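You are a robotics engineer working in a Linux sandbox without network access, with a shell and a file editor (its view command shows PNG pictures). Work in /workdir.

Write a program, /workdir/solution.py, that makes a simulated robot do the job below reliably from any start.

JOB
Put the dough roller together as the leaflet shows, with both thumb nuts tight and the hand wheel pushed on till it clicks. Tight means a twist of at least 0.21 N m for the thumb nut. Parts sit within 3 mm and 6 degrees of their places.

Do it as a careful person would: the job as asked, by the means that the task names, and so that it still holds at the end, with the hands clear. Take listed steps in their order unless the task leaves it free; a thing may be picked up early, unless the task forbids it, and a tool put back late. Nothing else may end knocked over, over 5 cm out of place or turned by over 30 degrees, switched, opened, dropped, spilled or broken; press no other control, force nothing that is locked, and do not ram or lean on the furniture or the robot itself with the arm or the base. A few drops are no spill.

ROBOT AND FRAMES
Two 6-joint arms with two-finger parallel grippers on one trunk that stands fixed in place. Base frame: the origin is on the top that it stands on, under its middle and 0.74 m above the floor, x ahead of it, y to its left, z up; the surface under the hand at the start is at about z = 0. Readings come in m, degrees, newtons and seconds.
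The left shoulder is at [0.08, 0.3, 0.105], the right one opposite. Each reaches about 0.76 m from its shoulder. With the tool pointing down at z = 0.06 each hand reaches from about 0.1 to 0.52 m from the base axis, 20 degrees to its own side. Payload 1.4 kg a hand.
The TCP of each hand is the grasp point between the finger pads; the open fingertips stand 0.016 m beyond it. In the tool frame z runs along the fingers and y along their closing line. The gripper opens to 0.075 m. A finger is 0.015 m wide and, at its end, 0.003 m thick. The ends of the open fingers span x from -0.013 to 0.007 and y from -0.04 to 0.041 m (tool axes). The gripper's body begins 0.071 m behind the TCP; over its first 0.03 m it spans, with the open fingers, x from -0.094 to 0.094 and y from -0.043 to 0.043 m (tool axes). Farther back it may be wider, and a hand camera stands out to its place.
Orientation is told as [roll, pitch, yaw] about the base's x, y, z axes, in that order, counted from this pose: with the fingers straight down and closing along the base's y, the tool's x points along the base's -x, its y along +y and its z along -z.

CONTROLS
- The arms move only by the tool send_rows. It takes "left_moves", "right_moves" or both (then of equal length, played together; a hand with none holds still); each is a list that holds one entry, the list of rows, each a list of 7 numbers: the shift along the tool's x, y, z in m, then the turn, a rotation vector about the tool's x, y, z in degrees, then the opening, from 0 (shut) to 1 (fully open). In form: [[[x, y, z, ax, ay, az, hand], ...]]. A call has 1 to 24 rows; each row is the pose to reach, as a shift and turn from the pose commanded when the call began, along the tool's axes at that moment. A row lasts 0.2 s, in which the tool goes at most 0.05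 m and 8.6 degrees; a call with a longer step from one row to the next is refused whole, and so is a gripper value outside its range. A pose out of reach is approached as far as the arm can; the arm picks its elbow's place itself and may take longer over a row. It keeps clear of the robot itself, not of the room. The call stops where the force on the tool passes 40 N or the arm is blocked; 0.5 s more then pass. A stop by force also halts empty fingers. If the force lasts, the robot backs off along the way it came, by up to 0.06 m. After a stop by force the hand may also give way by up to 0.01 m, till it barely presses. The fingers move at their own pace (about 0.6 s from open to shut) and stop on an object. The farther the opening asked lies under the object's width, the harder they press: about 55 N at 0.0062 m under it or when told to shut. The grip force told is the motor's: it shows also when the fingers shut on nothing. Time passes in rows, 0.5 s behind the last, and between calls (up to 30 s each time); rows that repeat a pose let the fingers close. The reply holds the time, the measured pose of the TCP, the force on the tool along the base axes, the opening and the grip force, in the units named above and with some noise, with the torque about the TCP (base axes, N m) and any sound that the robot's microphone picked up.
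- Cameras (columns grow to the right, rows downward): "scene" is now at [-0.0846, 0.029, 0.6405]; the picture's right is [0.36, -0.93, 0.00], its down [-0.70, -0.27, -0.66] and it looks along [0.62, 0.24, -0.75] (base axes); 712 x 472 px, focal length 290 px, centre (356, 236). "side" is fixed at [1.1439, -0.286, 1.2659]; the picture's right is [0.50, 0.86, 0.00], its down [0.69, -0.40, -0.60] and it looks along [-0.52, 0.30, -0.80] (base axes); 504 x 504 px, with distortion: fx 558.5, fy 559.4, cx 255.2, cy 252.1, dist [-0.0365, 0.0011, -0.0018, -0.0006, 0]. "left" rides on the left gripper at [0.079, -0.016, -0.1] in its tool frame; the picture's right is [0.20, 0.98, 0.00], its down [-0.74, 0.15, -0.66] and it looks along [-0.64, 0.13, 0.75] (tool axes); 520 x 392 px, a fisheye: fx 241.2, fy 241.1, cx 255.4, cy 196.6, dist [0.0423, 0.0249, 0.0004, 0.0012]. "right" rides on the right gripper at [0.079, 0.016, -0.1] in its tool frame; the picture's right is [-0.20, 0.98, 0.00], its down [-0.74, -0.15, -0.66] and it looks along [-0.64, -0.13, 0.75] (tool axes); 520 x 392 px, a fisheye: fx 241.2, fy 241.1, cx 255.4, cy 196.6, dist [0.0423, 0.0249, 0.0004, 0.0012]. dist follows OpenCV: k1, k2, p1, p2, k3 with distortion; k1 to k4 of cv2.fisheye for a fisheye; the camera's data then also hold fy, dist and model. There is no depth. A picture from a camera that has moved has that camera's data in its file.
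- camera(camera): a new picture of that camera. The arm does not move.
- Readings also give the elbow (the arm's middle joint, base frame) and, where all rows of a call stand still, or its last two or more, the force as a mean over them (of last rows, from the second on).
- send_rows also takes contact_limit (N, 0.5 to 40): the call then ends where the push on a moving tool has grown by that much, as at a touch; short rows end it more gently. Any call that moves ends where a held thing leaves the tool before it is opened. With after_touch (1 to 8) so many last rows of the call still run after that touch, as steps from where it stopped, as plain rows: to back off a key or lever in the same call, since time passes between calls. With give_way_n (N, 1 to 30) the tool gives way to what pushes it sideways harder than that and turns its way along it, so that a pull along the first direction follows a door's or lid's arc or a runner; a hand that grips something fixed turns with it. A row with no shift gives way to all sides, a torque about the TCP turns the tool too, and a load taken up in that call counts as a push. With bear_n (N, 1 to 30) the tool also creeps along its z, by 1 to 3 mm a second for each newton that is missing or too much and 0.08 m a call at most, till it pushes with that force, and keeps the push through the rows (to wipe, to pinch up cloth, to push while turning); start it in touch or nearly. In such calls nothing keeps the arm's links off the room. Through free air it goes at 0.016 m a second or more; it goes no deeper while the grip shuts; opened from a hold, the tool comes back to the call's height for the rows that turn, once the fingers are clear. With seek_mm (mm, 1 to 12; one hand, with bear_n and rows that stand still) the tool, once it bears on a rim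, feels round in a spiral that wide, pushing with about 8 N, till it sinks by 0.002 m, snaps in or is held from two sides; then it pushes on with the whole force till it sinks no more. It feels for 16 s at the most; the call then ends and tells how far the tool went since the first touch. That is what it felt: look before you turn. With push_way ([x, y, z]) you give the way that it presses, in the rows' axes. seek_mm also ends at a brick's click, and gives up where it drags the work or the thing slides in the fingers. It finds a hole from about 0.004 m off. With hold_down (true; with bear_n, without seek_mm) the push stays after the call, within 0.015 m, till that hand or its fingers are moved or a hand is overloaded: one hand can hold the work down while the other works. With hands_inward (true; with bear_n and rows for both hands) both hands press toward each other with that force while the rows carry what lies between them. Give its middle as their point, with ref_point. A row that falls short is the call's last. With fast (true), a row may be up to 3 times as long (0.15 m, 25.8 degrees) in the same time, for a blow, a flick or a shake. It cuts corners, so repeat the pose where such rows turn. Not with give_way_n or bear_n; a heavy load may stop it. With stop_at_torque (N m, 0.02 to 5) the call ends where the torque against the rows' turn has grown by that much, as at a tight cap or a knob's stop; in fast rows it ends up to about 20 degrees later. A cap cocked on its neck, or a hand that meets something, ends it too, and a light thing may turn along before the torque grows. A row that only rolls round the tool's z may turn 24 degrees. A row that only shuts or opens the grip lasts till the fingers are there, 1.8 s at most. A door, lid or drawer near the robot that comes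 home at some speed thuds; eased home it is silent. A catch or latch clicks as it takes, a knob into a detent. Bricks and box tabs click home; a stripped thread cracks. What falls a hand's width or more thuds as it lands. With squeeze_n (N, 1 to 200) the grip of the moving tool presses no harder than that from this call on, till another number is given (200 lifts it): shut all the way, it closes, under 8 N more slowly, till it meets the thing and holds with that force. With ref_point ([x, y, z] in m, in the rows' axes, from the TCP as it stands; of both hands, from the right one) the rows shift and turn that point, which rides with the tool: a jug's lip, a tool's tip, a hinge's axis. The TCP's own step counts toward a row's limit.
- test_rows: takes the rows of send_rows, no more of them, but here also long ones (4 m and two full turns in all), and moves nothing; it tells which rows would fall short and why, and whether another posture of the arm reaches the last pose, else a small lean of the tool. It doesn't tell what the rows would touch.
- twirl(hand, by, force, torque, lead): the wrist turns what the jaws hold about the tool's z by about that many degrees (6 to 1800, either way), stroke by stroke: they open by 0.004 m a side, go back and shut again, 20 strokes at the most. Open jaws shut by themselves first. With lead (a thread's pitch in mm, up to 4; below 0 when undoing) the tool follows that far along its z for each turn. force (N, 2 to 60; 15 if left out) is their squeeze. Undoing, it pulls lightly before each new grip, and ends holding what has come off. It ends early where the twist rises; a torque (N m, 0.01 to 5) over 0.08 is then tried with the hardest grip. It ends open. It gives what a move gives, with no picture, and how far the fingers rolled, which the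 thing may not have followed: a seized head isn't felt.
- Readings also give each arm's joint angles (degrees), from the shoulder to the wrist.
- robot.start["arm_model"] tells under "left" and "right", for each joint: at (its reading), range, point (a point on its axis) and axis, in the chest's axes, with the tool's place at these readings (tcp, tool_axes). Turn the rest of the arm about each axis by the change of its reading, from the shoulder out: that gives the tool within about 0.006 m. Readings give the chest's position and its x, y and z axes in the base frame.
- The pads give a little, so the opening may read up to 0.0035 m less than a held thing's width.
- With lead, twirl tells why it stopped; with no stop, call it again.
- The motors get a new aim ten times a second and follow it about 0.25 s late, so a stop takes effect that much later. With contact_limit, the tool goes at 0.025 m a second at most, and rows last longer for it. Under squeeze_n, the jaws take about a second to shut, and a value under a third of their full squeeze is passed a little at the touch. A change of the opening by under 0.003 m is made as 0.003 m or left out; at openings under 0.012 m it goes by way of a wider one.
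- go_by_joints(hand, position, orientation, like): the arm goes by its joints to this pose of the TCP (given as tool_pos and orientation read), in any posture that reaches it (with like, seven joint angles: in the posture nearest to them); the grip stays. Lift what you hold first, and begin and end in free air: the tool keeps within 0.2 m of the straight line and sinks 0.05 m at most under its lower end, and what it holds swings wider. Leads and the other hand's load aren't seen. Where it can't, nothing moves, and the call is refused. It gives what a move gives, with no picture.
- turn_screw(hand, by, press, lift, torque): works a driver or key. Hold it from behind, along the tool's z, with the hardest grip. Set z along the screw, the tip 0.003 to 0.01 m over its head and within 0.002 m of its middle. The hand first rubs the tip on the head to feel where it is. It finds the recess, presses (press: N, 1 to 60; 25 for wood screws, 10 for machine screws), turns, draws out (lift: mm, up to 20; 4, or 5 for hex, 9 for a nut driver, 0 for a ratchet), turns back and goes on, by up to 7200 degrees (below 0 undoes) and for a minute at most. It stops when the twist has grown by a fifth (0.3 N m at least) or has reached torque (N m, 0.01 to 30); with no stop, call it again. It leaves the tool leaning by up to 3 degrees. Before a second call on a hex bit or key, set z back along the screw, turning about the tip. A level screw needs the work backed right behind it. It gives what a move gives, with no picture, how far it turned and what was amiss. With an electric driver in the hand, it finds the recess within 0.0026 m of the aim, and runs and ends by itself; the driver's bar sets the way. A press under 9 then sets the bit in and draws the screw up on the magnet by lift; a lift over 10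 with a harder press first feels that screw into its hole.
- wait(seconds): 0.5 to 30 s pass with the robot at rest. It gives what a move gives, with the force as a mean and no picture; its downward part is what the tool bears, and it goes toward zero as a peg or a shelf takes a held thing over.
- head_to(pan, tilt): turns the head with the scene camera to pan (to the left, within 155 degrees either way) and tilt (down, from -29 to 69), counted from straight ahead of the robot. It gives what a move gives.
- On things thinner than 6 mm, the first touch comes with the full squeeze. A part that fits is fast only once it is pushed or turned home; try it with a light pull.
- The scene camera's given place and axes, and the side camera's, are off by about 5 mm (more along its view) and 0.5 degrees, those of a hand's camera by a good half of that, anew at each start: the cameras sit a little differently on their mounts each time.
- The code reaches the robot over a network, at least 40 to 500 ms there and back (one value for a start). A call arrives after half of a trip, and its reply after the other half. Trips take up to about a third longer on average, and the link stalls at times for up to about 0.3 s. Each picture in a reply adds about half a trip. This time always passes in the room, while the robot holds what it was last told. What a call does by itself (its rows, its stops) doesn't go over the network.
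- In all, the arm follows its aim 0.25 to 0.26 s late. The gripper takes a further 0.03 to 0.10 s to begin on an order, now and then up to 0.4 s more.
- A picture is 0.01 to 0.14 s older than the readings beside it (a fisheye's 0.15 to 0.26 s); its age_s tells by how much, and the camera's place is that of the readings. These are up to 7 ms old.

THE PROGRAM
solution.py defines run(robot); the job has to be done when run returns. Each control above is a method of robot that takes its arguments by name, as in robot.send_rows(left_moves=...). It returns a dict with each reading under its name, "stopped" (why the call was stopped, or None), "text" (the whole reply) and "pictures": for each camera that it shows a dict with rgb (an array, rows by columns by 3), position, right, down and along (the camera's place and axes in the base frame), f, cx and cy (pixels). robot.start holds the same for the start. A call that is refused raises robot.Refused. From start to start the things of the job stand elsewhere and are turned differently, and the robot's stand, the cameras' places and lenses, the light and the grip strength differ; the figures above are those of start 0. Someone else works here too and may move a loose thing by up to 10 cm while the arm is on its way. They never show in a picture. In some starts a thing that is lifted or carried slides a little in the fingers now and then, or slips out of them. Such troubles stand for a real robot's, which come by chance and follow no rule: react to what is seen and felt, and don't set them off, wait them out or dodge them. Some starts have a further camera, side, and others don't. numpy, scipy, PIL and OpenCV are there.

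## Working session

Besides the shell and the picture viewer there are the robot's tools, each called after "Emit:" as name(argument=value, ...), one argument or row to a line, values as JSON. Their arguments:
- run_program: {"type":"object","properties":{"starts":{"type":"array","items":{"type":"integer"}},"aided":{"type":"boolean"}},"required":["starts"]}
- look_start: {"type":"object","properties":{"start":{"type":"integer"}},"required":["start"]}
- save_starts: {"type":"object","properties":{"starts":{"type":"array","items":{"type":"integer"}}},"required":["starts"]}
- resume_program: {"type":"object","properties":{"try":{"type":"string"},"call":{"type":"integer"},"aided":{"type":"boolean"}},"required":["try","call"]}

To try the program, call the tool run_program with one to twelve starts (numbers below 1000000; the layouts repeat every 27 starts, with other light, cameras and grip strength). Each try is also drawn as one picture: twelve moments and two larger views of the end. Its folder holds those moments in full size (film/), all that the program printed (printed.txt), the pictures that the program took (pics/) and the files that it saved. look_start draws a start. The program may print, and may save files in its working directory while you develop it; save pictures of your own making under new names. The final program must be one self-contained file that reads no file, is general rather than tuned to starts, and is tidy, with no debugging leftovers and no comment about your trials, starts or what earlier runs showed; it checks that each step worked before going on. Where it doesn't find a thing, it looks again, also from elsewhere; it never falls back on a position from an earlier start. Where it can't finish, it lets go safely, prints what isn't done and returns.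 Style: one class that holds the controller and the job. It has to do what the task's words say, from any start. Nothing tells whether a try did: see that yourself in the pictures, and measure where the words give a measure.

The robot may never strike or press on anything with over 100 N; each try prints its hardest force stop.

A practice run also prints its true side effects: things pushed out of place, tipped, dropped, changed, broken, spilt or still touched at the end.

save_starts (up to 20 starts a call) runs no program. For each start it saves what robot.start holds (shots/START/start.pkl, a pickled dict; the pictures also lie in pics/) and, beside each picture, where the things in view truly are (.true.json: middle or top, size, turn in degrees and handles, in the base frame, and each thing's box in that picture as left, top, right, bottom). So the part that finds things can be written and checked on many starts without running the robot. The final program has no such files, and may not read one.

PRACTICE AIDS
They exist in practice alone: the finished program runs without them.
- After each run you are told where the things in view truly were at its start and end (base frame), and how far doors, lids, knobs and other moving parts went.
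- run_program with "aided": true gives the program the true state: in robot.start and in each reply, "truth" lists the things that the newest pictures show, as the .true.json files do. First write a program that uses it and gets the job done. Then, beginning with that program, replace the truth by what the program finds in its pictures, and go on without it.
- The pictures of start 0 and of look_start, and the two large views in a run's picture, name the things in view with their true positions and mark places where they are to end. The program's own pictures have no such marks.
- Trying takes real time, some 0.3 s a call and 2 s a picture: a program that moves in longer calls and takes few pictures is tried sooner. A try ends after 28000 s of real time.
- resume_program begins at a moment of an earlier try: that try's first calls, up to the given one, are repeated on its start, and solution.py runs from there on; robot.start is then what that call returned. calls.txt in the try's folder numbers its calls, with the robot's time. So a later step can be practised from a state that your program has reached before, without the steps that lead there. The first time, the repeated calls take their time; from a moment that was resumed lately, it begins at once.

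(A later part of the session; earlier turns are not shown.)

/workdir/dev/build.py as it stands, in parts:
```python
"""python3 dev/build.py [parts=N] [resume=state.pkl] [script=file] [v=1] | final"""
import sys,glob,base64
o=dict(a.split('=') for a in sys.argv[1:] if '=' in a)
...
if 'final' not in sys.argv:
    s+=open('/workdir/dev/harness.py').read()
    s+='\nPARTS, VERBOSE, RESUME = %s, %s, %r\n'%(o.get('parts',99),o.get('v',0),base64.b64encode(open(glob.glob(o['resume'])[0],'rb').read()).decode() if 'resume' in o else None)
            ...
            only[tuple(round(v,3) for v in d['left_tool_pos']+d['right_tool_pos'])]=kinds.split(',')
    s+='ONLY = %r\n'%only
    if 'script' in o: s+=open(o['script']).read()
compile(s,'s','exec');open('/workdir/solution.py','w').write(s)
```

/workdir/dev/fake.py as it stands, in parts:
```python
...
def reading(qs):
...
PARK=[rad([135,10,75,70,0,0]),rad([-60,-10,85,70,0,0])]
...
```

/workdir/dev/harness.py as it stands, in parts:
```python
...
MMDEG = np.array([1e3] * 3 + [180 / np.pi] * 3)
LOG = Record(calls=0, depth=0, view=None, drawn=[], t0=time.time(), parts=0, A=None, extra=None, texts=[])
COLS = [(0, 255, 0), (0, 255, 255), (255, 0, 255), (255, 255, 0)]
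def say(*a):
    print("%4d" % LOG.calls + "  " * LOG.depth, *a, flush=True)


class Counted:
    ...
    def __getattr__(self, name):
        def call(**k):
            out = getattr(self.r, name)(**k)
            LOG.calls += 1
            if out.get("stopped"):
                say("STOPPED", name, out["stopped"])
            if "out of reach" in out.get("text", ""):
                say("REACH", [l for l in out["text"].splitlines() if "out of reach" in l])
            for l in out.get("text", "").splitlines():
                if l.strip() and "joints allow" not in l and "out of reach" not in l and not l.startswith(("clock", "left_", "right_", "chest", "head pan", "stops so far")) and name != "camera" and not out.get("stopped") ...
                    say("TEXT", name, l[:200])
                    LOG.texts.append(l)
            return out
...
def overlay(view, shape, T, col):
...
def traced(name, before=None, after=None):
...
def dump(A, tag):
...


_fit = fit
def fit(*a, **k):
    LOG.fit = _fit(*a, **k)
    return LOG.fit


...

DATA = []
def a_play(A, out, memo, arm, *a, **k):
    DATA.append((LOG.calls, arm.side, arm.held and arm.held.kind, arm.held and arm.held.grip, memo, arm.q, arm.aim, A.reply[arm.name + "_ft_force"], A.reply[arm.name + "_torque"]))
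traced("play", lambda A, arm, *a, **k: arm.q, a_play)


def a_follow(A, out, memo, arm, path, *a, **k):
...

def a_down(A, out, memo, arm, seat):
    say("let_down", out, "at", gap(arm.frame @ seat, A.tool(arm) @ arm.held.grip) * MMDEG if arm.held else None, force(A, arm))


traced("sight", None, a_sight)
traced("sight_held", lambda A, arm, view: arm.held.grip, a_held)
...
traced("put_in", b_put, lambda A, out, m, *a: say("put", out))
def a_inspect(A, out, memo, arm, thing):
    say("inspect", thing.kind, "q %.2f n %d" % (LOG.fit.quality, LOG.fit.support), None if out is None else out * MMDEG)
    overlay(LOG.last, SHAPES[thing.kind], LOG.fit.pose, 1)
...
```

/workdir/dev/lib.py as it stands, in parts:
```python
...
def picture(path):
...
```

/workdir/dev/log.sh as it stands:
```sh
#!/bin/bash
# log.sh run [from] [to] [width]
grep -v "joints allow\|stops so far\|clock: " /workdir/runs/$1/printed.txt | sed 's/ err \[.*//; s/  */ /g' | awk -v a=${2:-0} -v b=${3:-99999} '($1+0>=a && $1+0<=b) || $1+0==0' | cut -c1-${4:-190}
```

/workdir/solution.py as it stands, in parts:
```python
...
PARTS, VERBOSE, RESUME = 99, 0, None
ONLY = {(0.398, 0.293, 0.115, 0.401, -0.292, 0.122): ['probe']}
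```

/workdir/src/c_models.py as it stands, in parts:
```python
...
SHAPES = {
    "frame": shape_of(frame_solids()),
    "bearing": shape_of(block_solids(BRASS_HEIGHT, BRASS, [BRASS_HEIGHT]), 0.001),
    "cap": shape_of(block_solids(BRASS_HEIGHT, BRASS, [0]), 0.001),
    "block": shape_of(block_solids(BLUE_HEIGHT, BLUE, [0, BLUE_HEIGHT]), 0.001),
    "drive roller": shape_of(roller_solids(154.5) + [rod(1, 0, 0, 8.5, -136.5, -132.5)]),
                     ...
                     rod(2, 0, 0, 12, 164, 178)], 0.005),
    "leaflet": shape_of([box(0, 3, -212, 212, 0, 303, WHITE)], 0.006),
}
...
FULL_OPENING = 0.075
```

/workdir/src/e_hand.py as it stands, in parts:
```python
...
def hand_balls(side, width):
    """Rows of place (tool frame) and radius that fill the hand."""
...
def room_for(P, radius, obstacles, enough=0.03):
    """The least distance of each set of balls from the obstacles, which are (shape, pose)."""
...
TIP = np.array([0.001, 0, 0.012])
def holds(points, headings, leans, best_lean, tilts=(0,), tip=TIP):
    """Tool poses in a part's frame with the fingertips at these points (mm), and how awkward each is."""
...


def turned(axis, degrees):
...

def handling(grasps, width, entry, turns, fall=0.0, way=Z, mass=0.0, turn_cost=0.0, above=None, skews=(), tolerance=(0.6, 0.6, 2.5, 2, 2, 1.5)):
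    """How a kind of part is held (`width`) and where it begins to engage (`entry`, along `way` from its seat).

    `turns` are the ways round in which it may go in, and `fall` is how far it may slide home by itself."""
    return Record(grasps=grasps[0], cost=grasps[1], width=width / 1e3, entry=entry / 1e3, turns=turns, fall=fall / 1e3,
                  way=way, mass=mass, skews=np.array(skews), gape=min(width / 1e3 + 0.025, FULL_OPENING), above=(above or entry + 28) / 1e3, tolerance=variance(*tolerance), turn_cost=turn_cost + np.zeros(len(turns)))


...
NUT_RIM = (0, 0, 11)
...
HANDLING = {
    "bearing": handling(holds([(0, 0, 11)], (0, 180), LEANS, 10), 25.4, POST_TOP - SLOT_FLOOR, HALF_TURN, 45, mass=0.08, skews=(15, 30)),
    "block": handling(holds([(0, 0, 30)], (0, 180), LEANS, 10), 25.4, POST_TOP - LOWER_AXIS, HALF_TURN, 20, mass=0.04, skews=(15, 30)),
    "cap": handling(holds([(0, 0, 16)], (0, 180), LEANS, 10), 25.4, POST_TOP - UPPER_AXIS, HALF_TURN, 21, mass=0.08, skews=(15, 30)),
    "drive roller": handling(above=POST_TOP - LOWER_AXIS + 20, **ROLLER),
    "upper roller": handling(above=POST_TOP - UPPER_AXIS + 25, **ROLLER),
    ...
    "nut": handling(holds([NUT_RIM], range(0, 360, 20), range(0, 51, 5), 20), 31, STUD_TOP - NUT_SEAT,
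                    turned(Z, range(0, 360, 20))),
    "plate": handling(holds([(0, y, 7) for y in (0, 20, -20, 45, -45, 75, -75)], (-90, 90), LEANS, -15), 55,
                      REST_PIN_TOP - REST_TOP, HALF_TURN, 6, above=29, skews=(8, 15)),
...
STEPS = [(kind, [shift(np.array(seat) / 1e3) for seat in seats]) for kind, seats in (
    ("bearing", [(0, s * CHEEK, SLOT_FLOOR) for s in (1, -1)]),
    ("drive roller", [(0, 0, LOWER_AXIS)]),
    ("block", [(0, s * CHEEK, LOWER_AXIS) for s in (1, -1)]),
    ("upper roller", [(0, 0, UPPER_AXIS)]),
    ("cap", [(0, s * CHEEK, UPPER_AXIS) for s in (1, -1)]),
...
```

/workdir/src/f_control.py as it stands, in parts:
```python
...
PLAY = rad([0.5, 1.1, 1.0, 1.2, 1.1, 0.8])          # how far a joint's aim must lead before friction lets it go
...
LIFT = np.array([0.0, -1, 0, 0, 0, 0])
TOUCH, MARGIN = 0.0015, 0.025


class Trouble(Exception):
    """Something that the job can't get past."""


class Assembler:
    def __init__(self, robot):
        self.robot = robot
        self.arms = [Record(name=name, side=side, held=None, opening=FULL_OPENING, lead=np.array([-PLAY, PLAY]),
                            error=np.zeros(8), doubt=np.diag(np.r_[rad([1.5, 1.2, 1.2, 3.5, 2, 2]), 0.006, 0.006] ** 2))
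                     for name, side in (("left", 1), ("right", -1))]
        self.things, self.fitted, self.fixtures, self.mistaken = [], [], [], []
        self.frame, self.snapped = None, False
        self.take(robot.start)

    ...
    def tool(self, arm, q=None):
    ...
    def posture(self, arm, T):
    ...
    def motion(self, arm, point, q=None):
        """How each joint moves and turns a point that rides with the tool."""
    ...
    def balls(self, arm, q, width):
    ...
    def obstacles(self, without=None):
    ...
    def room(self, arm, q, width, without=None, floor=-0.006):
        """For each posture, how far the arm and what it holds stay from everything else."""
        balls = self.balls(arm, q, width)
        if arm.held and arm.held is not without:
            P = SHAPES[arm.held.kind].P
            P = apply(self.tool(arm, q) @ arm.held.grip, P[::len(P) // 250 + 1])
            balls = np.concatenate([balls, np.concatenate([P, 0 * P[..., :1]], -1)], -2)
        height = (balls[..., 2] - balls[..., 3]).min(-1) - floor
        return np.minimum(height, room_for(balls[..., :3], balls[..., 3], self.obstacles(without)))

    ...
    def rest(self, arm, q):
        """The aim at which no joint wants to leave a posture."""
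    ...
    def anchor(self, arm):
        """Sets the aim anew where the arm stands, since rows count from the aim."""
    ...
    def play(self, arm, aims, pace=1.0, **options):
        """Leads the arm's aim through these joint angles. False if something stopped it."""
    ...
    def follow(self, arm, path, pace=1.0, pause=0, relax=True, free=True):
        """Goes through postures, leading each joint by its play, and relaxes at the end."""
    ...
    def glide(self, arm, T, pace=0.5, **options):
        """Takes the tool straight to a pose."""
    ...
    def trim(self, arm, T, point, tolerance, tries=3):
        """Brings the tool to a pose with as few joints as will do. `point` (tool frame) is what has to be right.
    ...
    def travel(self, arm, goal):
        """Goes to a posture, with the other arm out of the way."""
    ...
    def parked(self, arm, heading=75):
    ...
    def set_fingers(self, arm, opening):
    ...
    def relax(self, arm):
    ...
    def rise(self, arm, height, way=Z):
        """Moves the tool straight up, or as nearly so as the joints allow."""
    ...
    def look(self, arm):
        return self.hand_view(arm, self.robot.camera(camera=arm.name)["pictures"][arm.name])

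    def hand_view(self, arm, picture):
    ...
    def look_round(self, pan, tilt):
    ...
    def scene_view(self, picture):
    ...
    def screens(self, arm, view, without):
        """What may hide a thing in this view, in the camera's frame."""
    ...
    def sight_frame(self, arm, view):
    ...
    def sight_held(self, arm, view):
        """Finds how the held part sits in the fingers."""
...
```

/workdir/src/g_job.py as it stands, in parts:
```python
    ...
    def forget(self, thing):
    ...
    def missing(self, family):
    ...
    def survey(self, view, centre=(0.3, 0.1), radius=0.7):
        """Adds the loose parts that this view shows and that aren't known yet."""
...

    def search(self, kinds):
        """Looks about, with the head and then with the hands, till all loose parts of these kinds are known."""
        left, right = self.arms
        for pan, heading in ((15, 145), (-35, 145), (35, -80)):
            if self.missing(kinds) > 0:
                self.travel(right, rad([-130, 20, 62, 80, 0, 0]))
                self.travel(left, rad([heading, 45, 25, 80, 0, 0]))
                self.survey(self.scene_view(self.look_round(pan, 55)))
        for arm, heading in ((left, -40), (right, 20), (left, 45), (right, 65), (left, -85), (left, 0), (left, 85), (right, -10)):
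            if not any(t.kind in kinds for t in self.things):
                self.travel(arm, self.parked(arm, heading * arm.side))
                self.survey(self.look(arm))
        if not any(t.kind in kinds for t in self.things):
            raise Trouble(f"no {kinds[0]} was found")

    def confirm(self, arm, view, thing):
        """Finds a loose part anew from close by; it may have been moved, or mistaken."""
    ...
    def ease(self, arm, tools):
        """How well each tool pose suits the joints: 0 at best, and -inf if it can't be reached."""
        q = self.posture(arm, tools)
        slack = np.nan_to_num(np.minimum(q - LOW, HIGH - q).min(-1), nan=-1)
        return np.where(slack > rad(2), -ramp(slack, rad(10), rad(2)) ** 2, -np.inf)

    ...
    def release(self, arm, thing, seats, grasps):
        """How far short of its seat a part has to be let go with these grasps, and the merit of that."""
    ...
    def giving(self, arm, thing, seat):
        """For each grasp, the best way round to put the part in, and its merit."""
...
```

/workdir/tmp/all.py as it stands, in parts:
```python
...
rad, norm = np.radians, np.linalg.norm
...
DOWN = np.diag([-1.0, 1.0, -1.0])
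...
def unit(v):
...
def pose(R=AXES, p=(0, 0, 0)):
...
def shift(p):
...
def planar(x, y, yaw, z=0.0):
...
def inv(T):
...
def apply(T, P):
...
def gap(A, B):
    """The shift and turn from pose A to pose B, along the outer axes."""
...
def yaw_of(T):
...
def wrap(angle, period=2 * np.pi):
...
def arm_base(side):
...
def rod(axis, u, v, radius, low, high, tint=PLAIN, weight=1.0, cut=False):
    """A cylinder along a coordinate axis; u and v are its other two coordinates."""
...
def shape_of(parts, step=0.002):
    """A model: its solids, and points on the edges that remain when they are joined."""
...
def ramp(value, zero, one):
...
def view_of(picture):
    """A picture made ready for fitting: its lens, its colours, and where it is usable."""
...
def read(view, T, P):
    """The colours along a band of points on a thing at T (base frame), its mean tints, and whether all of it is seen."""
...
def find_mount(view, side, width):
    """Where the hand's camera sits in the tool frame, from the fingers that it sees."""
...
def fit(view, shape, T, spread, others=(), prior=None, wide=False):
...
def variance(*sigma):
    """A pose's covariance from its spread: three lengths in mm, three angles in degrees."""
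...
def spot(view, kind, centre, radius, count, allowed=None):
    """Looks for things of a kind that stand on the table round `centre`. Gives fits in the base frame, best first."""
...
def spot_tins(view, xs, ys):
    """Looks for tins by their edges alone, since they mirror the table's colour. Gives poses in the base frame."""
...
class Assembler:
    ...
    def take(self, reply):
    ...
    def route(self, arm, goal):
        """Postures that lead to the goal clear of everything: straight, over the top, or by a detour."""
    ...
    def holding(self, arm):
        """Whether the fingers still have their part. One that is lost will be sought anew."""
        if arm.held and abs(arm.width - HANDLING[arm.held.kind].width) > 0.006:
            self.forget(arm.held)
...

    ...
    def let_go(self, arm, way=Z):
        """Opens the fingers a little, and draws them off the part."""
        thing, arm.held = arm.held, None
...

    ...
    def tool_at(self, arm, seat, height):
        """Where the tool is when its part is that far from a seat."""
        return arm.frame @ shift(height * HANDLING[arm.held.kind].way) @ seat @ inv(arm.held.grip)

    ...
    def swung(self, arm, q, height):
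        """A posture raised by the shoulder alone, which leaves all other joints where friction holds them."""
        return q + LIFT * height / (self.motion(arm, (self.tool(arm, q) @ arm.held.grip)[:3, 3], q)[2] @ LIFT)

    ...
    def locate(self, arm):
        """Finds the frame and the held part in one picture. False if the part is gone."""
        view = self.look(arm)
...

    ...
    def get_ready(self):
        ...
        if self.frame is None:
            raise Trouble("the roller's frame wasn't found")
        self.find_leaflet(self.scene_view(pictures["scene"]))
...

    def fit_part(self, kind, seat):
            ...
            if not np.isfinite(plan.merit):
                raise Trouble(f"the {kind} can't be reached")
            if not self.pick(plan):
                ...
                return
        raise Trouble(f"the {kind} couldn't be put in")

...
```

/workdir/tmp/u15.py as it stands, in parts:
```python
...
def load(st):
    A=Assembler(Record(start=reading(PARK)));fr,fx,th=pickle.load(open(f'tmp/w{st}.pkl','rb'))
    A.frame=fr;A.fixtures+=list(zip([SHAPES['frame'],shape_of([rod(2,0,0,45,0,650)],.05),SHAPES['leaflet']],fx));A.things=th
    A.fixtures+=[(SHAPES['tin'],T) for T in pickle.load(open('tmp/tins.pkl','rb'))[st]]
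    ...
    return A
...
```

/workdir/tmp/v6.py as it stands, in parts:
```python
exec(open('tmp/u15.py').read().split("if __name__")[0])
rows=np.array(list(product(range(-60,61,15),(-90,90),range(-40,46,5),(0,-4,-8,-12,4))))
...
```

```bash
cd /workdir && cp -r src tmp/src_v1 && cat > src/h_work.py <<'E'

    # ------------------------------------------------------------ taking a part and putting it down

    def holding(self, arm):
        """Whether the fingers still have their part. One that is lost will be sought anew."""
        if arm.held and abs(arm.width - HANDLING[arm.held.kind].width) > 0.006:
            self.forget(arm.held)
            arm.held = None
        return arm.held is not None

    def pick(self, plan):
        """Looks at a part once more from close by, and takes it. False if it isn't in the hand afterwards."""
        arm, thing, kind, expected = plan.arm, plan.thing, plan.thing.kind, plan.thing.pose
        arm.opening = HANDLING[kind].gape
        self.travel(arm, self.posture(arm, shift(0.05 * Z) @ expected @ plan.tool))
        view = self.look(arm)
        confirmed = self.confirm(arm, view, thing)
        self.survey(view, expected[:3, 3], 0.2)
        target = thing.pose @ plan.tool
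        if not confirmed:
            arm.failed.append(target)
            self.mistaken.append((kind, expected[:3, 3]))
        if not confirmed or thing.kind != kind or not np.isfinite(self.merit(arm, target[None], arm.opening, thing)[0]):
            return False
        for height, slack in ((0.02, 8), (0, 2)):
            self.glide(arm, shift(height * Z) @ target)
            self.trim(arm, shift(height * Z) @ target, TIP, variance(2.5, 2.5, slack, 1.5, 1.5, 2), 2)
        if norm(apply(self.tool(arm), TIP) - apply(target, TIP)) < 0.008:
            self.set_fingers(arm, 0)
            thing.grip = inv(plan.grasp @ twist(gap(np.eye(4), inv(target) @ self.tool(arm)) * [1, 0, 1, 0, 1, 0]))
            arm.held = thing
            if not self.holding(arm):
                self.set_fingers(arm, HANDLING[kind].gape)
        self.rise(arm, 0.05)
        if not self.holding(arm):
            arm.failed.append(target)
            self.set_fingers(arm, FULL_OPENING)
            self.survey(self.look(arm), expected[:3, 3], 0.2)
        return arm.held is not None

    def let_go(self, arm, way=Z):
        """Opens the fingers a little, and draws them off the part."""
        thing, arm.held = arm.held, None
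        thing.pose = self.tool(arm) @ thing.grip
        self.relax(arm)
        self.set_fingers(arm, HANDLING[thing.kind].width + 0.007)
        closing = self.tool(arm)[:3, 1]
        self.rise(arm, 0.05, unit(way - closing * (way @ closing)))

    def put_down(self, arm, place):
        thing = arm.held
        self.travel(arm, self.posture(arm, shift(0.04 * Z) @ place @ inv(thing.grip)))
        if self.holding(arm):
            self.sight_held(arm, self.look(arm))
            for height in (0.012, -0.012):
                self.glide(arm, shift(height * Z) @ place @ inv(thing.grip), 0.2, free=False)
            self.let_go(arm)
            thing.pose = shift((thing.pose - place)[:3, 3] * [1, 1, 0]) @ place

    # ------------------------------------------------------------ putting a part in

    def tool_at(self, arm, seat, height):
        """Where the tool is when its part is that far from a seat."""
        return arm.frame @ shift(height * HANDLING[arm.held.kind].way) @ seat @ inv(arm.held.grip)

    def offset(self, arm, seat):
        """How far the held part is from a seat along its way in, and how far beside that way."""
        d, way = (inv(arm.frame) @ self.tool(arm) @ arm.held.grip - seat)[:3, 3], HANDLING[arm.held.kind].way
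        return d @ way, norm(np.cross(d, way))

    def swung(self, arm, q, height):
        """A posture raised by the shoulder alone, which leaves all other joints where friction holds them."""
        return q + LIFT * height / (self.motion(arm, (self.tool(arm, q) @ arm.held.grip)[:3, 3], q)[2] @ LIFT)

    def locate(self, arm):
        """Finds the frame and the held part in one picture. False if the part is gone."""
        view = self.look(arm)
        if self.holding(arm):
            self.sight_held(arm, view)
        self.sight_frame(arm, view)
        return arm.held is not None

    def line_up(self, arm, seat):
        """Brings the held part right before where it engages, by sight."""
        how = HANDLING[arm.held.kind]
        for _ in range(4):
            if not self.locate(arm):
                return False
            entry = self.posture(arm, self.tool_at(arm, seat, how.entry))
            if np.isnan(entry).any():
                return False
            hover = self.tool(arm, self.swung(arm, entry, 0.006)) if how.way[2] else self.tool_at(arm, seat, how.entry + 0.005)
            if self.offset(arm, seat)[0] > how.entry + 0.015:
                self.glide(arm, hover)
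            elif not self.trim(arm, hover, arm.held.grip[:3, 3], how.tolerance):
                break
        return self.holding(arm)

    def let_down(self, arm, seat, sweep):
        """Moves the part in with a light push, and slides it by `sweep` as it bears on. False if it doesn't go in."""
        how = HANDLING[arm.held.kind]
        depth = how.entry - 0.016 - self.offset(arm, seat)[0]
        if how.way[2]:
            self.follow(arm, [self.swung(arm, arm.q, depth)], 0.15, free=False, relax=not sweep.any())
        else:
            self.glide(arm, shift(depth * arm.frame[:3, :3] @ how.way) @ self.tool(arm), 0.15, free=False)
        if sweep.any():
            tools = shift(np.outer(np.linspace(0.2, 1, 5), sweep) - 0.008 * Z) @ self.tool(arm)
            self.follow(arm, self.posture(arm, tools), pause=1, free=False)
        if not self.locate(arm):
            return False
        height, beside = self.offset(arm, seat)
        if height > how.entry - 0.0035 or beside > 0.004:
            return False
        fall = self.release(arm, arm.held, seat[None], inv(arm.held.grip)[None])[0][0]
        if arm.held.kind != "nut" and height > fall + 0.002:
            self.glide(arm, self.tool_at(arm, seat, fall if fall else -0.005), 0.2, free=False)
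        return self.holding(arm)

    def put_in(self, arm, seat):
        """Puts the held part into its seat, or else back where it came from. True if it was let go in the seat."""
        thing, how = arm.held, HANDLING[arm.held.kind]
        self.travel(arm, self.posture(arm, self.tool_at(arm, seat, how.above)))
        sight = unit((self.tool(arm) @ arm.mount)[:3, 2] * [1, 1, 0]) * (thing.kind == "nut")
        for nudge in (0, 0.0015, 0, -0.0015, 0.003, -0.003):
            if not self.holding(arm) or not self.line_up(arm, shift(nudge * X - 0.0025 * sight @ self.frame[:3, :3]) @ seat):
                break
            if self.let_down(arm, seat, 0.008 * sight):
                self.let_go(arm, Z if how.way[2] else -self.tool(arm)[:3, 2])
                self.set_fingers(arm, FULL_OPENING)
                return True
            if arm.held:
                self.glide(arm, self.tool_at(arm, seat, how.entry + 0.008))
        if self.holding(arm):
            arm.failed.append(self.tool_at(arm, seat, how.above - 0.01))
            self.rise(arm, 0.03, self.frame[:3, :3] @ how.way)
            self.put_down(arm, thing.pose)
        return False

    def inspect(self, arm, thing, seat, heights):
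        """Seeks a part at about these heights over its seat. Gives its pose from the seat, or None."""
        view = self.look(arm)
        self.sight_frame(arm, view)
        way, others = HANDLING[thing.kind].way, self.screens(arm, view, thing.pose)
        spread = variance(*(0.6 + 2.4 * np.abs(way @ seat[:3, :3])), 2, 2, 1)
        fits = [fit(view, SHAPES[thing.kind], inv(view.pose) @ arm.frame @ shift(h * way) @ seat, spread, others) for h in heights]
        found = max(fits, key=lambda f: f.quality + 0.1 * (f is fits[0]))
        return gap(seat, inv(arm.frame) @ view.pose @ found.pose) if found.quality > 0.45 and found.support > 15 else None

    def check(self, arm, thing, seat):
        """Whether a part that was let go has come to rest where it should. If not, it counts as loose again."""
        how = HANDLING[thing.kind]
        d = self.inspect(arm, thing, seat, how.loose + np.arange(0, how.entry - how.loose + 0.006, 0.006))
        self.forget(thing)
        thing.pose = self.frame @ seat
        self.fitted.append(thing)
        return True

    # ------------------------------------------------------------ the nuts and the wheel

    def stroke(self, arm, nut):
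        """The longest clockwise run of grasps round a nut that the arm can follow."""
        best = []
        for lean in range(0, 51, 5):
            grasps = holds([NUT_RIM], np.arange(270, -270, -STROKE_STEP), [lean], 0)[0]
            tools = shift([[0 * Z], [0.012 * Z]]) @ nut.pose @ grasps
            fine = (self.ease(arm, tools) > -0.3).all(0)
            if fine.any():
                fine[fine] = (self.room(arm, self.posture(arm, tools[:, fine]), 0.046, nut) > TOUCH).all(0)
            for run in np.split(np.arange(len(fine)), np.flatnonzero(np.diff(fine)) + 1):
                run = run[max(len(run) - 25, 0) // 2:][:25]
                if fine[run[0]] and len(run) > len(best):
                    best = grasps[run]
        return best

    def tighten(self, arm, path):
        """Turns a nut in small steps with the full grip, till it resists enough. Gives the twist that it took."""
        self.set_fingers(arm, 0)
        twists = []
        for before, q in zip(path, path[1:]):
            self.play(arm, [self.rest(arm, q) + np.clip((q - before) / rad(0.05), -1, 1) * PLAY] * 2)
            twists.append(self.reply[arm.name + "_torque"][2] - WRIST_DRAG)
            if min(twists[-2:]) > TWIST or self.reply["stopped"]:
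                break
        return max(twists)

    def screw(self, nut, seat):
        """Runs a nut down stroke by stroke, with a light grip that slips once it is seated, and then tightens it."""
        seat = shift(seat[:3, 3])
        nut.pose = self.frame @ seat
        arm, grasps = max(((arm, self.stroke(arm, nut)) for arm in self.arms),
                          key=lambda way: len(way[1]) - 100 * norm((nut.pose[:3, 3] - arm_base(way[0].side))[:2]))
        if len(grasps) < 4:
            raise RuntimeError("there is no room to turn a nut")
        height, arm.opening = HANDLING["nut"].loose, 0.048
        self.travel(arm, self.posture(arm, nut.pose @ shift(0.04 * Z) @ grasps[0]))
        self.sight_frame(arm, self.look(arm))
        self.glide(arm, arm.frame @ seat @ shift(height * Z) @ grasps[0])
        for count in range(20 + 600 // len(grasps)):
            d = self.inspect(arm, nut, seat, height + np.array([0, -0.002, 0.002]))
            before, height = height, height - 0.0003 if d is None else d[2]
            stud = arm.frame @ seat @ shift((height - 0.001) * Z)
            self.trim(arm, stud @ grasps[0], TIP, variance(2, 2, 2.5, 2, 2, 5), 1)
            if height < 0.002 and before - height < 1e-5 * len(grasps) or height < -0.002:
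                tools = stud @ turned(Z, np.arange(0, -STROKE_STEP * min(len(grasps) - 1, 8), -1.5)) @ grasps[0]
                twist = self.tighten(arm, self.posture(arm, tools))
            else:
                self.set_fingers(arm, 0.029)
                self.follow(arm, self.posture(arm, stud @ grasps[::-2][::-1]), free=False, relax=False)
                twist = 0
            self.relax(arm)
            self.set_fingers(arm, 0.048)
            if twist > TWIST:
                self.rise(arm, 0.05)
                return
            path = self.posture(arm, stud @ grasps[::2])
            self.follow(arm, path[np.abs(path - arm.q).max(1).argmin()::-1])
        raise RuntimeError("a nut didn't get tight")

    def press(self, arm, force):
        """Pushes with the fingertips for a moment, by laying the aim beyond them."""
        bend = self.bend(arm, arm.q, force, apply(self.tool(arm), TIP))
        self.play(arm, [self.rest(arm, arm.q) + bend + np.clip(bend, -0.7 * PLAY, 0.7 * PLAY)] * 4, 0.3)
        self.play(arm, [self.rest(arm, arm.q)] * 2, 0.5)

    def push_on(self, wheel, seat):
        """Pushes the wheel along its shaft, with a finger on either side of the hub, till it clicks."""
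        R = Rotation.from_euler("ZXZ", [(a, -90 - b, c) for a, b, c in product(range(-20, 21, 10), range(0, 31, 10), range(0, 360, 30))],
                                degrees=True).as_matrix()
        tools = pose(R, seat[:3, 3] - 0.009 * Y - R @ [0.001, 0, 0.016])
        for _ in range(3):
            merit = [np.min([self.merit(arm, self.frame @ shift(-d * Y) @ tools, 0.022, None) for d in (0.004, 0.05)], 0)
                     - 30 * (1 - R[:, 1, 2]) for arm in self.arms]
            if not np.isfinite(np.max(merit)):
                break
            k, n = np.unravel_index(np.argmax(merit), np.shape(merit))
            arm, tool, self.snapped = self.arms[k], tools[n], False
            arm.opening = 0.022
            self.travel(arm, self.posture(arm, self.frame @ shift(-0.05 * Y) @ tool))
            for d in (0.03, 0.02):
                self.sight_frame(arm, self.look(arm))
                self.glide(arm, arm.frame @ shift(-d * Y) @ tool)
                self.trim(arm, arm.frame @ shift(-d * Y) @ tool, TIP, variance(1.5, 3, 1.5, 3, 3, 3))
            self.glide(arm, arm.frame @ shift(0.005 * Y) @ tool, 0.15, free=False)
            for force in range(8, 37, 4):
                if not self.snapped:
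                    self.press(arm, force * arm.frame[:3, 1])
            self.rise(arm, 0.05, -self.frame[:3, 1])
            if self.snapped:
                return
            arm.failed.append(self.frame @ tool)
        raise RuntimeError("the wheel didn't click")

    # ------------------------------------------------------------ the job

    def find_frame(self, picture):
        view = self.scene_view(picture)
        for found in spot(view, "frame", np.array([0.38, 0.12]), 0.25, 2)[:1]:
            if found.quality > 0.65:
                self.frame = planar(*found.pose[:2, 3], wrap(yaw_of(found.pose), np.pi))
                self.fixtures = [(SHAPES["frame"], self.frame), (SHAPES["mast"], np.eye(4))]

    def find_leaflet(self, view):
        for found in spot(view, "leaflet", apply(self.frame, [0.15, 0.15, 0]), 0.15, 3):
            if abs(wrap(yaw_of(found.pose) - yaw_of(self.frame))) < 0.5:
                self.fixtures.append((SHAPES["leaflet"], found.pose))
                return

    def get_ready(self):
        """Finds the frame and what stands round it, learns where the hands' cameras sit, and seeks the parts."""
        pictures = self.robot.start["pictures"]
        self.find_frame(pictures["scene"])
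        for pan in (0, 40, -30):
            if self.frame is None:
                self.find_frame(self.look_round(pan, 50))
        if self.frame is None:
            raise RuntimeError("the roller's frame wasn't found")
        self.find_leaflet(self.scene_view(pictures["scene"]))
        for arm in self.arms:
            arm.mount, arm.frame = find_mount(view_of(pictures[arm.name]), arm.side, arm.width)[0], self.frame
            self.sight_frame(arm, self.hand_view(arm, pictures[arm.name]))
            self.anchor(arm)
        self.find_tins(self.scene_view(self.look_round(-45, 50)))
        self.search([kind for kind, _ in STEPS])

    def fit_part(self, kind, seat):
        """Gets a part of this kind into a seat, trying anew after whatever goes amiss."""
        for arm in self.arms:
            arm.failed = []
        for _ in range(12):
            for _ in range(2):
                if not any(t.kind == kind for t in self.things):
                    self.search([kind])
                    self.mistaken = []
            things = [t for t in self.things if t.kind == kind]
            if not things:
                raise RuntimeError(f"no {kind} was found")
            gives = [self.giving(arm, things[0], seat) for arm in self.arms]
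            plan = max((self.plan(thing, gives) for thing in things), key=lambda plan: plan.merit)
            if not np.isfinite(plan.merit):
                raise RuntimeError(f"the {kind} can't be reached")
            if not self.pick(plan):
                continue
            if plan.stop is not None:
                self.put_down(plan.arm, plan.stop)
            elif self.put_in(plan.arm, plan.seat) and self.check(plan.arm, plan.thing, plan.seat):
                return plan.thing
        raise RuntimeError(f"the {kind} couldn't be put in")

    def withdraw(self):
        """Puts back what is still held, and takes the hands clear."""
        for arm in self.arms:
            if self.holding(arm):
                self.put_down(arm, arm.held.pose)
        for arm in self.arms:
            self.travel(arm, self.parked(arm))

    def work(self):
        undone = [(kind, seat) for kind, seats in STEPS for seat in seats]
        try:
            self.get_ready()
            while undone:
                kind, seat = undone[0]
                thing = self.fit_part(kind, seat)
                if kind == "nut":
                    self.screw(thing, seat)
                elif kind == "wheel":
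                    self.push_on(thing, seat)
                undone.pop(0)
        except (RuntimeError, self.robot.Refused) as trouble:
            print(f"Stopped: {trouble}. Not done: {', '.join(kind for kind, _ in undone)}.")
        if self.frame is not None:
            self.withdraw()


def run(robot):
    Assembler(robot).work()
E
python3 - <<'E'
import re
def sub(f,a,b,n=1):
    s=open(f).read();assert a in s,(f,a);open(f,'w').write(s.replace(a,b,n))
f='/workdir/src/f_control.py'
sub(f,'''TOUCH, MARGIN = 0.0015, 0.025


class Trouble(Exception):
    """Something that the job can't get past."""
''','''TOUCH, MARGIN = 0.0015, 0.025
STROKE_STEP = 7.0                                   # degrees between the grasps round a nut
TWIST, WRIST_DRAG = 0.34, 0.13                      # N m: what a nut is given, and what friction adds to the reading
''')
sub(f,'''held=None, opening=FULL_OPENING, lead''','''held=None, failed=[], opening=FULL_OPENING, lead''')
sub(f,'''        balls = self.balls(arm, q, width)
        if arm.held and''','''        balls = self.balls(arm, q, width)
        hand = balls[..., :len(hand_balls(arm.side, width)), :]
        bases = np.hypot(np.hypot(hand[..., 0] - arm_base(1)[0], np.abs(hand[..., 1]) - arm_base(1)[1]), np.maximum(hand[..., 2] - 0.1, 0))
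        if arm.held and''')
sub(f,'''        return np.minimum(height, room_for(balls[..., :3], balls[..., 3], self.obstacles(without)))''',
'''        return np.min([height, (bases - hand[..., 3] - 0.07).min(-1) / 3,
                       room_for(balls[..., :3], balls[..., 3], self.obstacles(without))], 0)''')
f='/workdir/src/g_job.py'
sub(f,'''        return np.where(slack > rad(2), -ramp(slack, rad(10), rad(2)) ** 2, -np.inf)''',
'''        failed = sum(3 * np.exp(-4 * (((tools - T) * [1, 1, 1, 10]) ** 2).sum((-1, -2))) for T in arm.failed)
        return np.where(slack > rad(2), -ramp(slack, rad(10), rad(2)) ** 2 - failed, -np.inf)''')
sub(f,'''"""How well each tool pose suits the joints: 0 at best, and -inf if it can't be reached."""''','''"""How well each tool pose suits the arm: 0 at best, less where it has failed, -inf if it can't be reached."""''')
sub(f,'''    def search(self, kinds):''','''    def find_tins(self, view):
        for T in spot_tins(view, np.arange(0.15, 0.85, 0.008), np.arange(-0.75, -0.1, 0.008)):
            if all(shape is not SHAPES["tin"] or norm((T - known)[:3, 3]) > 0.05 for shape, known in self.fixtures):
                self.fixtures.append((SHAPES["tin"], T))

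    def search(self, kinds):''')
sub(f,'''                self.survey(self.scene_view(self.look_round(pan, 55)))''','''                view = self.scene_view(self.look_round(pan, 55))
                if pan < 20:
                    self.find_tins(view)
                self.survey(view)''')
sub(f,'''            if not any(t.kind in kinds for t in self.things):
                self.travel(arm, self.parked(arm, heading * arm.side))
                self.survey(self.look(arm))
        if not any(t.kind in kinds for t in self.things):
            raise Trouble(f"no {kinds[0]} was found")
''','''            if self.missing(kinds) > 0:
                self.travel(arm, self.parked(arm, heading * arm.side))
                self.survey(self.look(arm))
''')
f='/workdir/src/e_hand.py'
sub(f,"turn_cost=0.0, above=None, skews=(),","turn_cost=0.0, above=None, skews=(), loose=0.0,")
sub(f,"way=way, mass=mass,","way=way, mass=mass, loose=loose / 1e3,")
sub(f,"turned(Z, range(0, 360, 20))),","turned(Z, range(0, 360, 20)), loose=7.5),")
sub(f,"holds([(0, y, 7) for y in (0, 20","holds([(0, y, 6) for y in (0, 20")
f='/workdir/src/c_models.py'
sub(f,'''    "leaflet": shape_of(''','''    "mast": shape_of([rod(2, 0, 0, 45, 0, 650)], 0.05),
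    "leaflet": shape_of(''')
E
cat > tmp/t1.py <<'E'
exec(open('dev/fake.py').read())
A=Assembler(Record(start=reading(PARK)))
for q in ([75,-15,95,82,0,0],[75,-20,80,82,0,0],[-130,20,62,80,0,0],[145,45,25,80,0,0]):
    b=A.balls(A.arms[0],rad(q),.075);T=A.tool(A.arms[0],rad(q));print(q,T[:3,3],norm((T[:3,3]-arm_base(1))[:2]),(b[:-18,2]-b[:-18,3]).min())
E
python3 tmp/t1.py
```

```text
[75, -15, 95, 82, 0, 0] [0.1156 0.5076 0.2195] 0.21494107795222284 0.20311671028936204
[75, -20, 80, 82, 0, 0] [0.1183 0.5175 0.3111] 0.2251538854512709 0.29537583455820293
[-130, 20, 62, 80, 0, 0] [-0.1823  0.0112  0.2045] 0.3769689056533705 0.1880723691871077
[145, 45, 25, 80, 0, 0] [-0.3483  0.5859  0.2017] 0.4984245559597408 0.18555543511470143
```

```bash
cd /workdir && python3 - <<'E'
s=open('dev/harness.py').read()
i=s.index('def a_down(A');j=s.index('traced("sight", None')
s=s[:i]+'''def a_down(A, out, memo, arm, seat, sweep):
    say("let_down", out, "at", gap(arm.frame @ seat, A.tool(arm) @ arm.held.grip) * MMDEG if arm.held else None, force(A, arm))


'''+s[j:]
i=s.index('def a_inspect(')
s=s[:i]+'''def b_inspect(A, *a):
    LOG.fits = []
def a_inspect(A, out, memo, arm, thing, seat, heights):
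    fits = LOG.fits[-len(heights):]
    best = max(fits, key=lambda f: f.quality + 0.1 * (f is fits[0]))
    say("inspect", thing.kind, "q", np.array([f.quality for f in fits]), "n %d" % best.support, None if out is None else out * MMDEG)
    overlay(LOG.last, SHAPES[thing.kind], best.pose, 1)
traced("inspect", b_inspect, a_inspect)
traced("hand_view", None, lambda A, out, *a: setattr(LOG, "last", out))
traced("put_down", lambda A, *a: say("put_down"))
traced("let_go", lambda A, *a: say("let_go"))
traced("let_down", lambda A, arm, seat, sweep: say("let_down from", gap(arm.frame @ seat, A.tool(arm) @ arm.held.grip) * MMDEG), a_down)
traced("trim", lambda A, arm, T, point, *a: gap(A.tool(arm) @ shift(point), T @ shift(point)) * MMDEG,
       lambda A, out, m, arm, T, point, *a: say("trim", out, m, "->", gap(A.tool(arm) @ shift(point), T @ shift(point)) * MMDEG))
traced("route", None, lambda A, out, m, arm, goal: say("route", arm.name, len(out), "to", np.degrees(goal).round(0)))
traced("survey", lambda A, *a, **k: len(A.things), lambda A, out, n, *a, **k: n != len(A.things) and say("known", " ".join("%s(%d,%d)" % (t.kind[:5], *t.pose[:2, 3] * 1e3) for t in A.things)))
traced("search", lambda A, kinds: say("search", kinds[:2]), lambda A, out, m, kinds: say("missing", {k: A.missing([k]) for k in kinds if A.missing([k])}))
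traced("find_tins", None, lambda A, *a: say("tins", [(T[:2, 3] * 1e3).round() for s, T in A.fixtures if s is SHAPES["tin"]]))
traced("holding", lambda A, arm: arm.held, lambda A, out, m, arm: m and not out and say("LOST", m.kind, "w %.1f" % (arm.width * 1e3), "at", A.tool(arm)[:3, 3] * 1e3))
traced("stroke", None, lambda A, out, m, arm, nut: say("stroke", arm.name, len(out) * STROKE_STEP, out[0][:3, 2] if len(out) else None))
traced("tighten", lambda A, *a: (dump(A, "tighten"), setattr(LOG, "plays", True)), lambda A, out, m, *a: (say("tighten", out), setattr(LOG, "plays", False)))
traced("press", lambda A, arm, f: A.tool(arm), lambda A, out, m, arm, f: say("press", f, "moved", gap(m, A.tool(arm)) * MMDEG, A.snapped))
traced("relax", lambda A, arm: LOG.screwing and say("turned", force(A, arm), A.reply[arm.name + "_grip_force"], A.reply[arm.name + "_torque"], np.degrees(arm.aim - arm.q)))
traced("screw", lambda A, *a: (dump(A, "screw"), setattr(LOG, "screwing", True)), lambda A, *a: setattr(LOG, "screwing", False))
traced("push_on", lambda A, *a: dump(A, "push"))

_fit_part, _screw, _push = Assembler.fit_part, Assembler.screw, Assembler.push_on
SEEN = {}
def d_fit_part(A, kind, seat):
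    n = SEEN[kind] = SEEN.get(kind, -1) + 1
    done = [t for t in A.fitted if t.kind == kind]
    if n < len(done):
        return done[n]
    if A.only is None or kind.split()[0] in A.only:
        return _fit_part(A, kind, seat)
def d_after(f):
    def g(A, thing, seat):
        global TWIST
        if thing is not None and not getattr(thing, "done", False):
            if A.only and "strip" in A.only and SEEN["nut"] == 1:
                TWIST = 1.2
            f(A, thing, seat)
            thing.done = True
    return g
Assembler.fit_part, Assembler.screw, Assembler.push_on = d_fit_part, d_after(_screw), d_after(_push)


def run(robot):
    A = LOG.A = Assembler(Counted(robot))
    A.only = None
    if ONLY and "left_tool_pos" in robot.start:
        here = np.r_[robot.start["left_tool_pos"], robot.start["right_tool_pos"]]
        key = min(ONLY, key=lambda k: norm(here - k))
        A.only = ONLY[key] if norm(here - key) < 0.002 else None
        say("only", A.only)
    try:
        if RESUME:
            LOG.calls, d, extra = pickle.loads(base64.b64decode(RESUME))
            d["fixtures"] = [(SHAPES[s] if isinstance(s, str) else s, T) for s, T in d["fixtures"]]
            vars(A).update(d)
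            A.get_ready = lambda: None
            if "left_tool_pos" in robot.start:
                A.take(robot.start)
            else:
                A.take(A.robot.wait(seconds=0.5))
            script(A, extra)
        else:
            A.work()
    except KeyboardInterrupt:
        say("dev stop")
    except Exception:
        traceback.print_exc(file=__import__("sys").stdout)
    LOG.extra = None
    dump(A, "end")
    pickle.dump(DATA, open("data.pkl", "wb"))
    say("END fitted", len(A.fitted), "clock", A.reply["clock"], "real %.0f" % (time.time() - LOG.t0))
    sys.stdout = sys.__stdout__


def script(A, extra):
    if extra:
        arm = next(a for a in A.arms if a.name == extra[0])
        thing = arm.held
        A.put_in(arm, extra[1]) and A.check(arm, thing, extra[1])
    A.work()
'''
s=s.replace('''    LOG.fit = _fit(*a, **k)
''','''    LOG.fit = _fit(*a, **k)
    LOG.fits = LOG.fits[-30:] + [LOG.fit]
''').replace("extra=None, texts=[])","extra=None, texts=[], fits=[], plays=False, screwing=False, file=open('log.txt', 'w'))")
s=s.replace('''    print("%4d" % LOG.calls + "  " * LOG.depth, *a, flush=True)''','''    print("%4d" % LOG.calls + "  " * LOG.depth, *a, flush=True, file=LOG.file)
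    if a[0] in ("END", "LOST", "STOPPED", "TEXT", "tighten"):
        print("%4d" % LOG.calls, *a, flush=True)''')
s=s.replace("    sys.stdout = sys.__stdout__\n","")
s=s.replace('''A.reply[arm.name + "_torque"]))
''','''A.reply[arm.name + "_torque"]))
    if LOG.plays:
        say("step", "yaw %.1f" % np.degrees(yaw_of(A.tool(arm) @ DOWN4)), force(A, arm), A.reply[arm.name + "_grip_force"], A.reply[arm.name + "_torque"], np.degrees(arm.aim - arm.q))
''').replace("DATA = []","DATA, DOWN4 = [], pose(DOWN)")
s=s.replace('''            LOG.calls += 1
''','''            LOG.calls += 1
            if out.get("clock", 0) > CAP:
                raise KeyboardInterrupt
''').replace(''' and name != "camera" and not out.get("stopped"):''',''' and name != "camera" and not l.startswith("stopped"):''')
open('dev/harness.py','w').write(s)
s=open('dev/build.py').read()
s=s.replace("    s+='ONLY = %r\\n'%only","    s+='ONLY = %r\\nCAP = %s\\n'%(only,o.get('cap',2400))")
open('dev/build.py','w').write(s)
s=open('dev/log.sh').read().replace('printed.txt','log.txt');open('dev/log.sh','w').write(s)
s=open('tmp/u15.py').read().replace("shape_of([rod(2,0,0,45,0,650)],.05)","SHAPES['mast']");open('tmp/u15.py','w').write(s)
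E
python3 dev/build.py && cat > tmp/t2.py <<'E'
exec(open('tmp/u15.py').read().split("if __name__")[0])
for st in range(27):
    A=load(st);A.things=[];A.fitted=[Record(kind=k,pose=A.frame@s) for k,ss in STEPS[:6] for s in ss];o=[]
    for seat in STEPS[6][1]:
        nut=Record(kind='nut',pose=A.frame@seat)
        for arm in A.arms:
            g=A.stroke(arm,nut);o.append('%s r%.2f %3d l%2d'%(arm.name[0],norm((nut.pose[:3,3]-arm_base(arm.side))[:2]),len(g)*7,np.degrees(np.arccos(-g[0][2,2])) if len(g) else 0))
    print(st,' | '.join(o),flush=True)
E
time python3 tmp/t2.py
```

```text
0 l r0.37 140 l30 | r r0.77   0 l 0 | l r0.41 140 l39 | r r0.59  77 l50
1 l r0.38 140 l29 | r r0.71   0 l 0 | l r0.44 133 l39 | r r0.52 119 l49
2 l r0.29 147 l25 | r r0.73   0 l 0 | l r0.36 140 l29 | r r0.55 105 l50
3 l r0.36 147 l40 | r r0.72   0 l 0 | l r0.44 140 l44 | r r0.55 105 l50
4 l r0.36 147 l34 | r r0.70   0 l 0 | l r0.44 140 l44 | r r0.53 119 l50
5 l r0.27 140 l24 | r r0.72   0 l 0 | l r0.35 147 l35 | r r0.55 112 l50
6 l r0.41 140 l39 | r r0.67   0 l 0 | l r0.49 126 l45 | r r0.50 126 l45
7 l r0.43 140 l45 | r r0.66   0 l 0 | l r0.51 119 l45 | r r0.49 126 l45
8 l r0.44 140 l50 | r r0.66   0 l 0 | l r0.52 112 l44 | r r0.49 126 l45
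9 l r0.36 140 l25 | r r0.69   0 l 0 | l r0.45 133 l39 | r r0.52 119 l50
10 l r0.38 140 l35 | r r0.69   0 l 0 | l r0.47 133 l45 | r r0.52 119 l50
11 l r0.31 147 l35 | r r0.74   0 l 0 | l r0.38 140 l29 | r r0.57  91 l50
12 l r0.34 147 l34 | r r0.73   0 l 0 | l r0.42 140 l39 | r r0.56  91 l50
13 l r0.45 133 l39 | r r0.65   0 l 0 | l r0.51 119 l45 | r r0.47 133 l45
14 l r0.32 140 l25 | r r0.74   0 l 0 | l r0.37 147 l39 | r r0.56  98 l50
15 l r0.44 140 l45 | r r0.76   0 l 0 | l r0.47 133 l45 | r r0.57  91 l50
16 l r0.42 140 l45 | r r0.66   0 l 0 | l r0.50 119 l45 | r r0.48 133 l49
17 l r0.42 140 l45 | r r0.62  35 l50 | l r0.51 119 l44 | r r0.44 140 l45
18 l r0.40 140 l39 | r r0.69   0 l 0 | l r0.48 126 l45 | r r0.51 119 l50
19 l r0.47 126 l39 | r r0.64   0 l 0 | l r0.41 140 l45 | r r0.41 140 l40
20 l r0.43 133 l35 | r r0.64   0 l 0 | l r0.50 119 l45 | r r0.45 133 l45
21 l r0.39 147 l45 | r r0.70   0 l 0 | l r0.46 126 l39 | r r0.52 119 l50
22 l r0.37 140 l30 | r r0.66   0 l 0 | l r0.45 133 l45 | r r0.47 133 l49
23 l r0.39 140 l35 | r r0.74   0 l 0 | l r0.42 140 l45 | r r0.54 105 l49
24 l r0.33 147 l35 | r r0.71   0 l 0 | l r0.38 147 l45 | r r0.52 126 l49
25 l r0.39 147 l40 | r r0.66   0 l 0 | l r0.46 133 l44 | r r0.47 133 l45
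26 l r0.35 147 l34 | r r0.59  42 l50 | l r0.43 140 l44 | r r0.39 140 l34
real	0m3.098s
user	0m2.914s
sys	0m0.203s
```

```bash
cd /workdir && python3 - <<'E'
def sub(f,a,b,n=1):
    s=open(f).read();assert a in s,(f,a);open(f,'w').write(s.replace(a,b,n))
f='/workdir/src/h_work.py'
sub(f,'''        best = []
        for lean''','''        best, score = [], -np.inf
        for lean''')
sub(f,'''                if fine[run[0]] and len(run) > len(best):
                    best = grasps[run]''','''                if fine[run[0]] and len(run) - lean / 8 > score:
                    best, score = grasps[run], len(run) - lean / 8''')
E
R='bearing,drive,block,upper,cap'; W='bearing,drive,wheel'
python3 dev/build.py cap=1000 only="0:$R;5:$R;13:$R;2:bridge,nut,strip;8:bridge,nut;17:bridge,nut,strip;6:plate;25:plate;10:plate,bridge;3:$W;19:$W;26:$W" && cat > tmp/t3.py <<'E'
# smoke test with a dummy robot: catches plain coding errors in get_ready
exec(open('dev/fake.py').read())
d=pickle.load(open('shots/0/start.pkl','rb'));A=Assembler(Record(start=d));A.find_frame(d['pictures']['scene']);A.find_leaflet(A.scene_view(d['pictures']['scene']))
t=time.time();A.find_tins(A.scene_view(d['pictures']['scene']));print(time.time()-t,[T[:3,3] for s,T in A.fixtures])
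t=time.time();print(A.route(A.arms[0],A.parked(A.arms[0])),time.time()-t)
E
python3 tmp/t3.py; time python3 tmp/u15.py 2 7 25 26
```

```text
0.5583372116088867 [array([0.4009, 0.2648, 0.    ]), array([0., 0., 0.]), array([0.3903, 0.2598, 0.0017]), array([ 0.685 , -0.235 ,  0.0006])]
[array([-0.0122,  0.2588,  1.323 ,  1.3954, -0.0211, -0.0157]), array([ 1.309 , -0.2618,  1.6581,  1.4312,  0.    ,  0.    ])] 0.5729191303253174
2 3s bea:L0.6 bea:R1.8 dri:?-0.2 blo:L0.7 blo:R1.3 upp:?-0.0 cap:L0.7 cap:R1.5 bri:?-0.9 nut:L-0.0 nut:L0.2 pla:L2.7y-20 pla:R3.8y-45>L1.5 whe:L1.1
7 3s bea:L0.7 bea:L0.9 dri:L0.2y-1 blo:L1.1 blo:R0.5 upp:L0.1y-2 cap:L1.2 cap:R0.6 bri:L2.3 nut:L0.0 nut:R0.0 pla:L10.4 pla:R5.4k14y-45>L1.5 whe:R1.1
25 3s bea:R2.1>L0.6 bea:R1.8 dri:L0.2y-1 blo:L0.5 blo:R0.8 upp:L0.1y-2 cap:L1.1 cap:R0.6 bri:L1.9 nut:L0.2 nut:L0.3 pla:L2.6y20 pla:L4.9y75>L1.5 whe:R1.1
26 6s bea:R2.1>L0.6 bea:L3.1k14 dri:L0.2y-1 blo:L0.4 blo:R2.6 upp:L0.0y-3 cap:L1.4 cap:R1.1 bri:L1.5y-25 nut:L0.4 nut:R0.2 pla:R3.1>L1.5 pla:R3.5y45>L1.5 whe:R1.2
real	0m15.810s
user	0m19.978s
sys	0m0.277s
```

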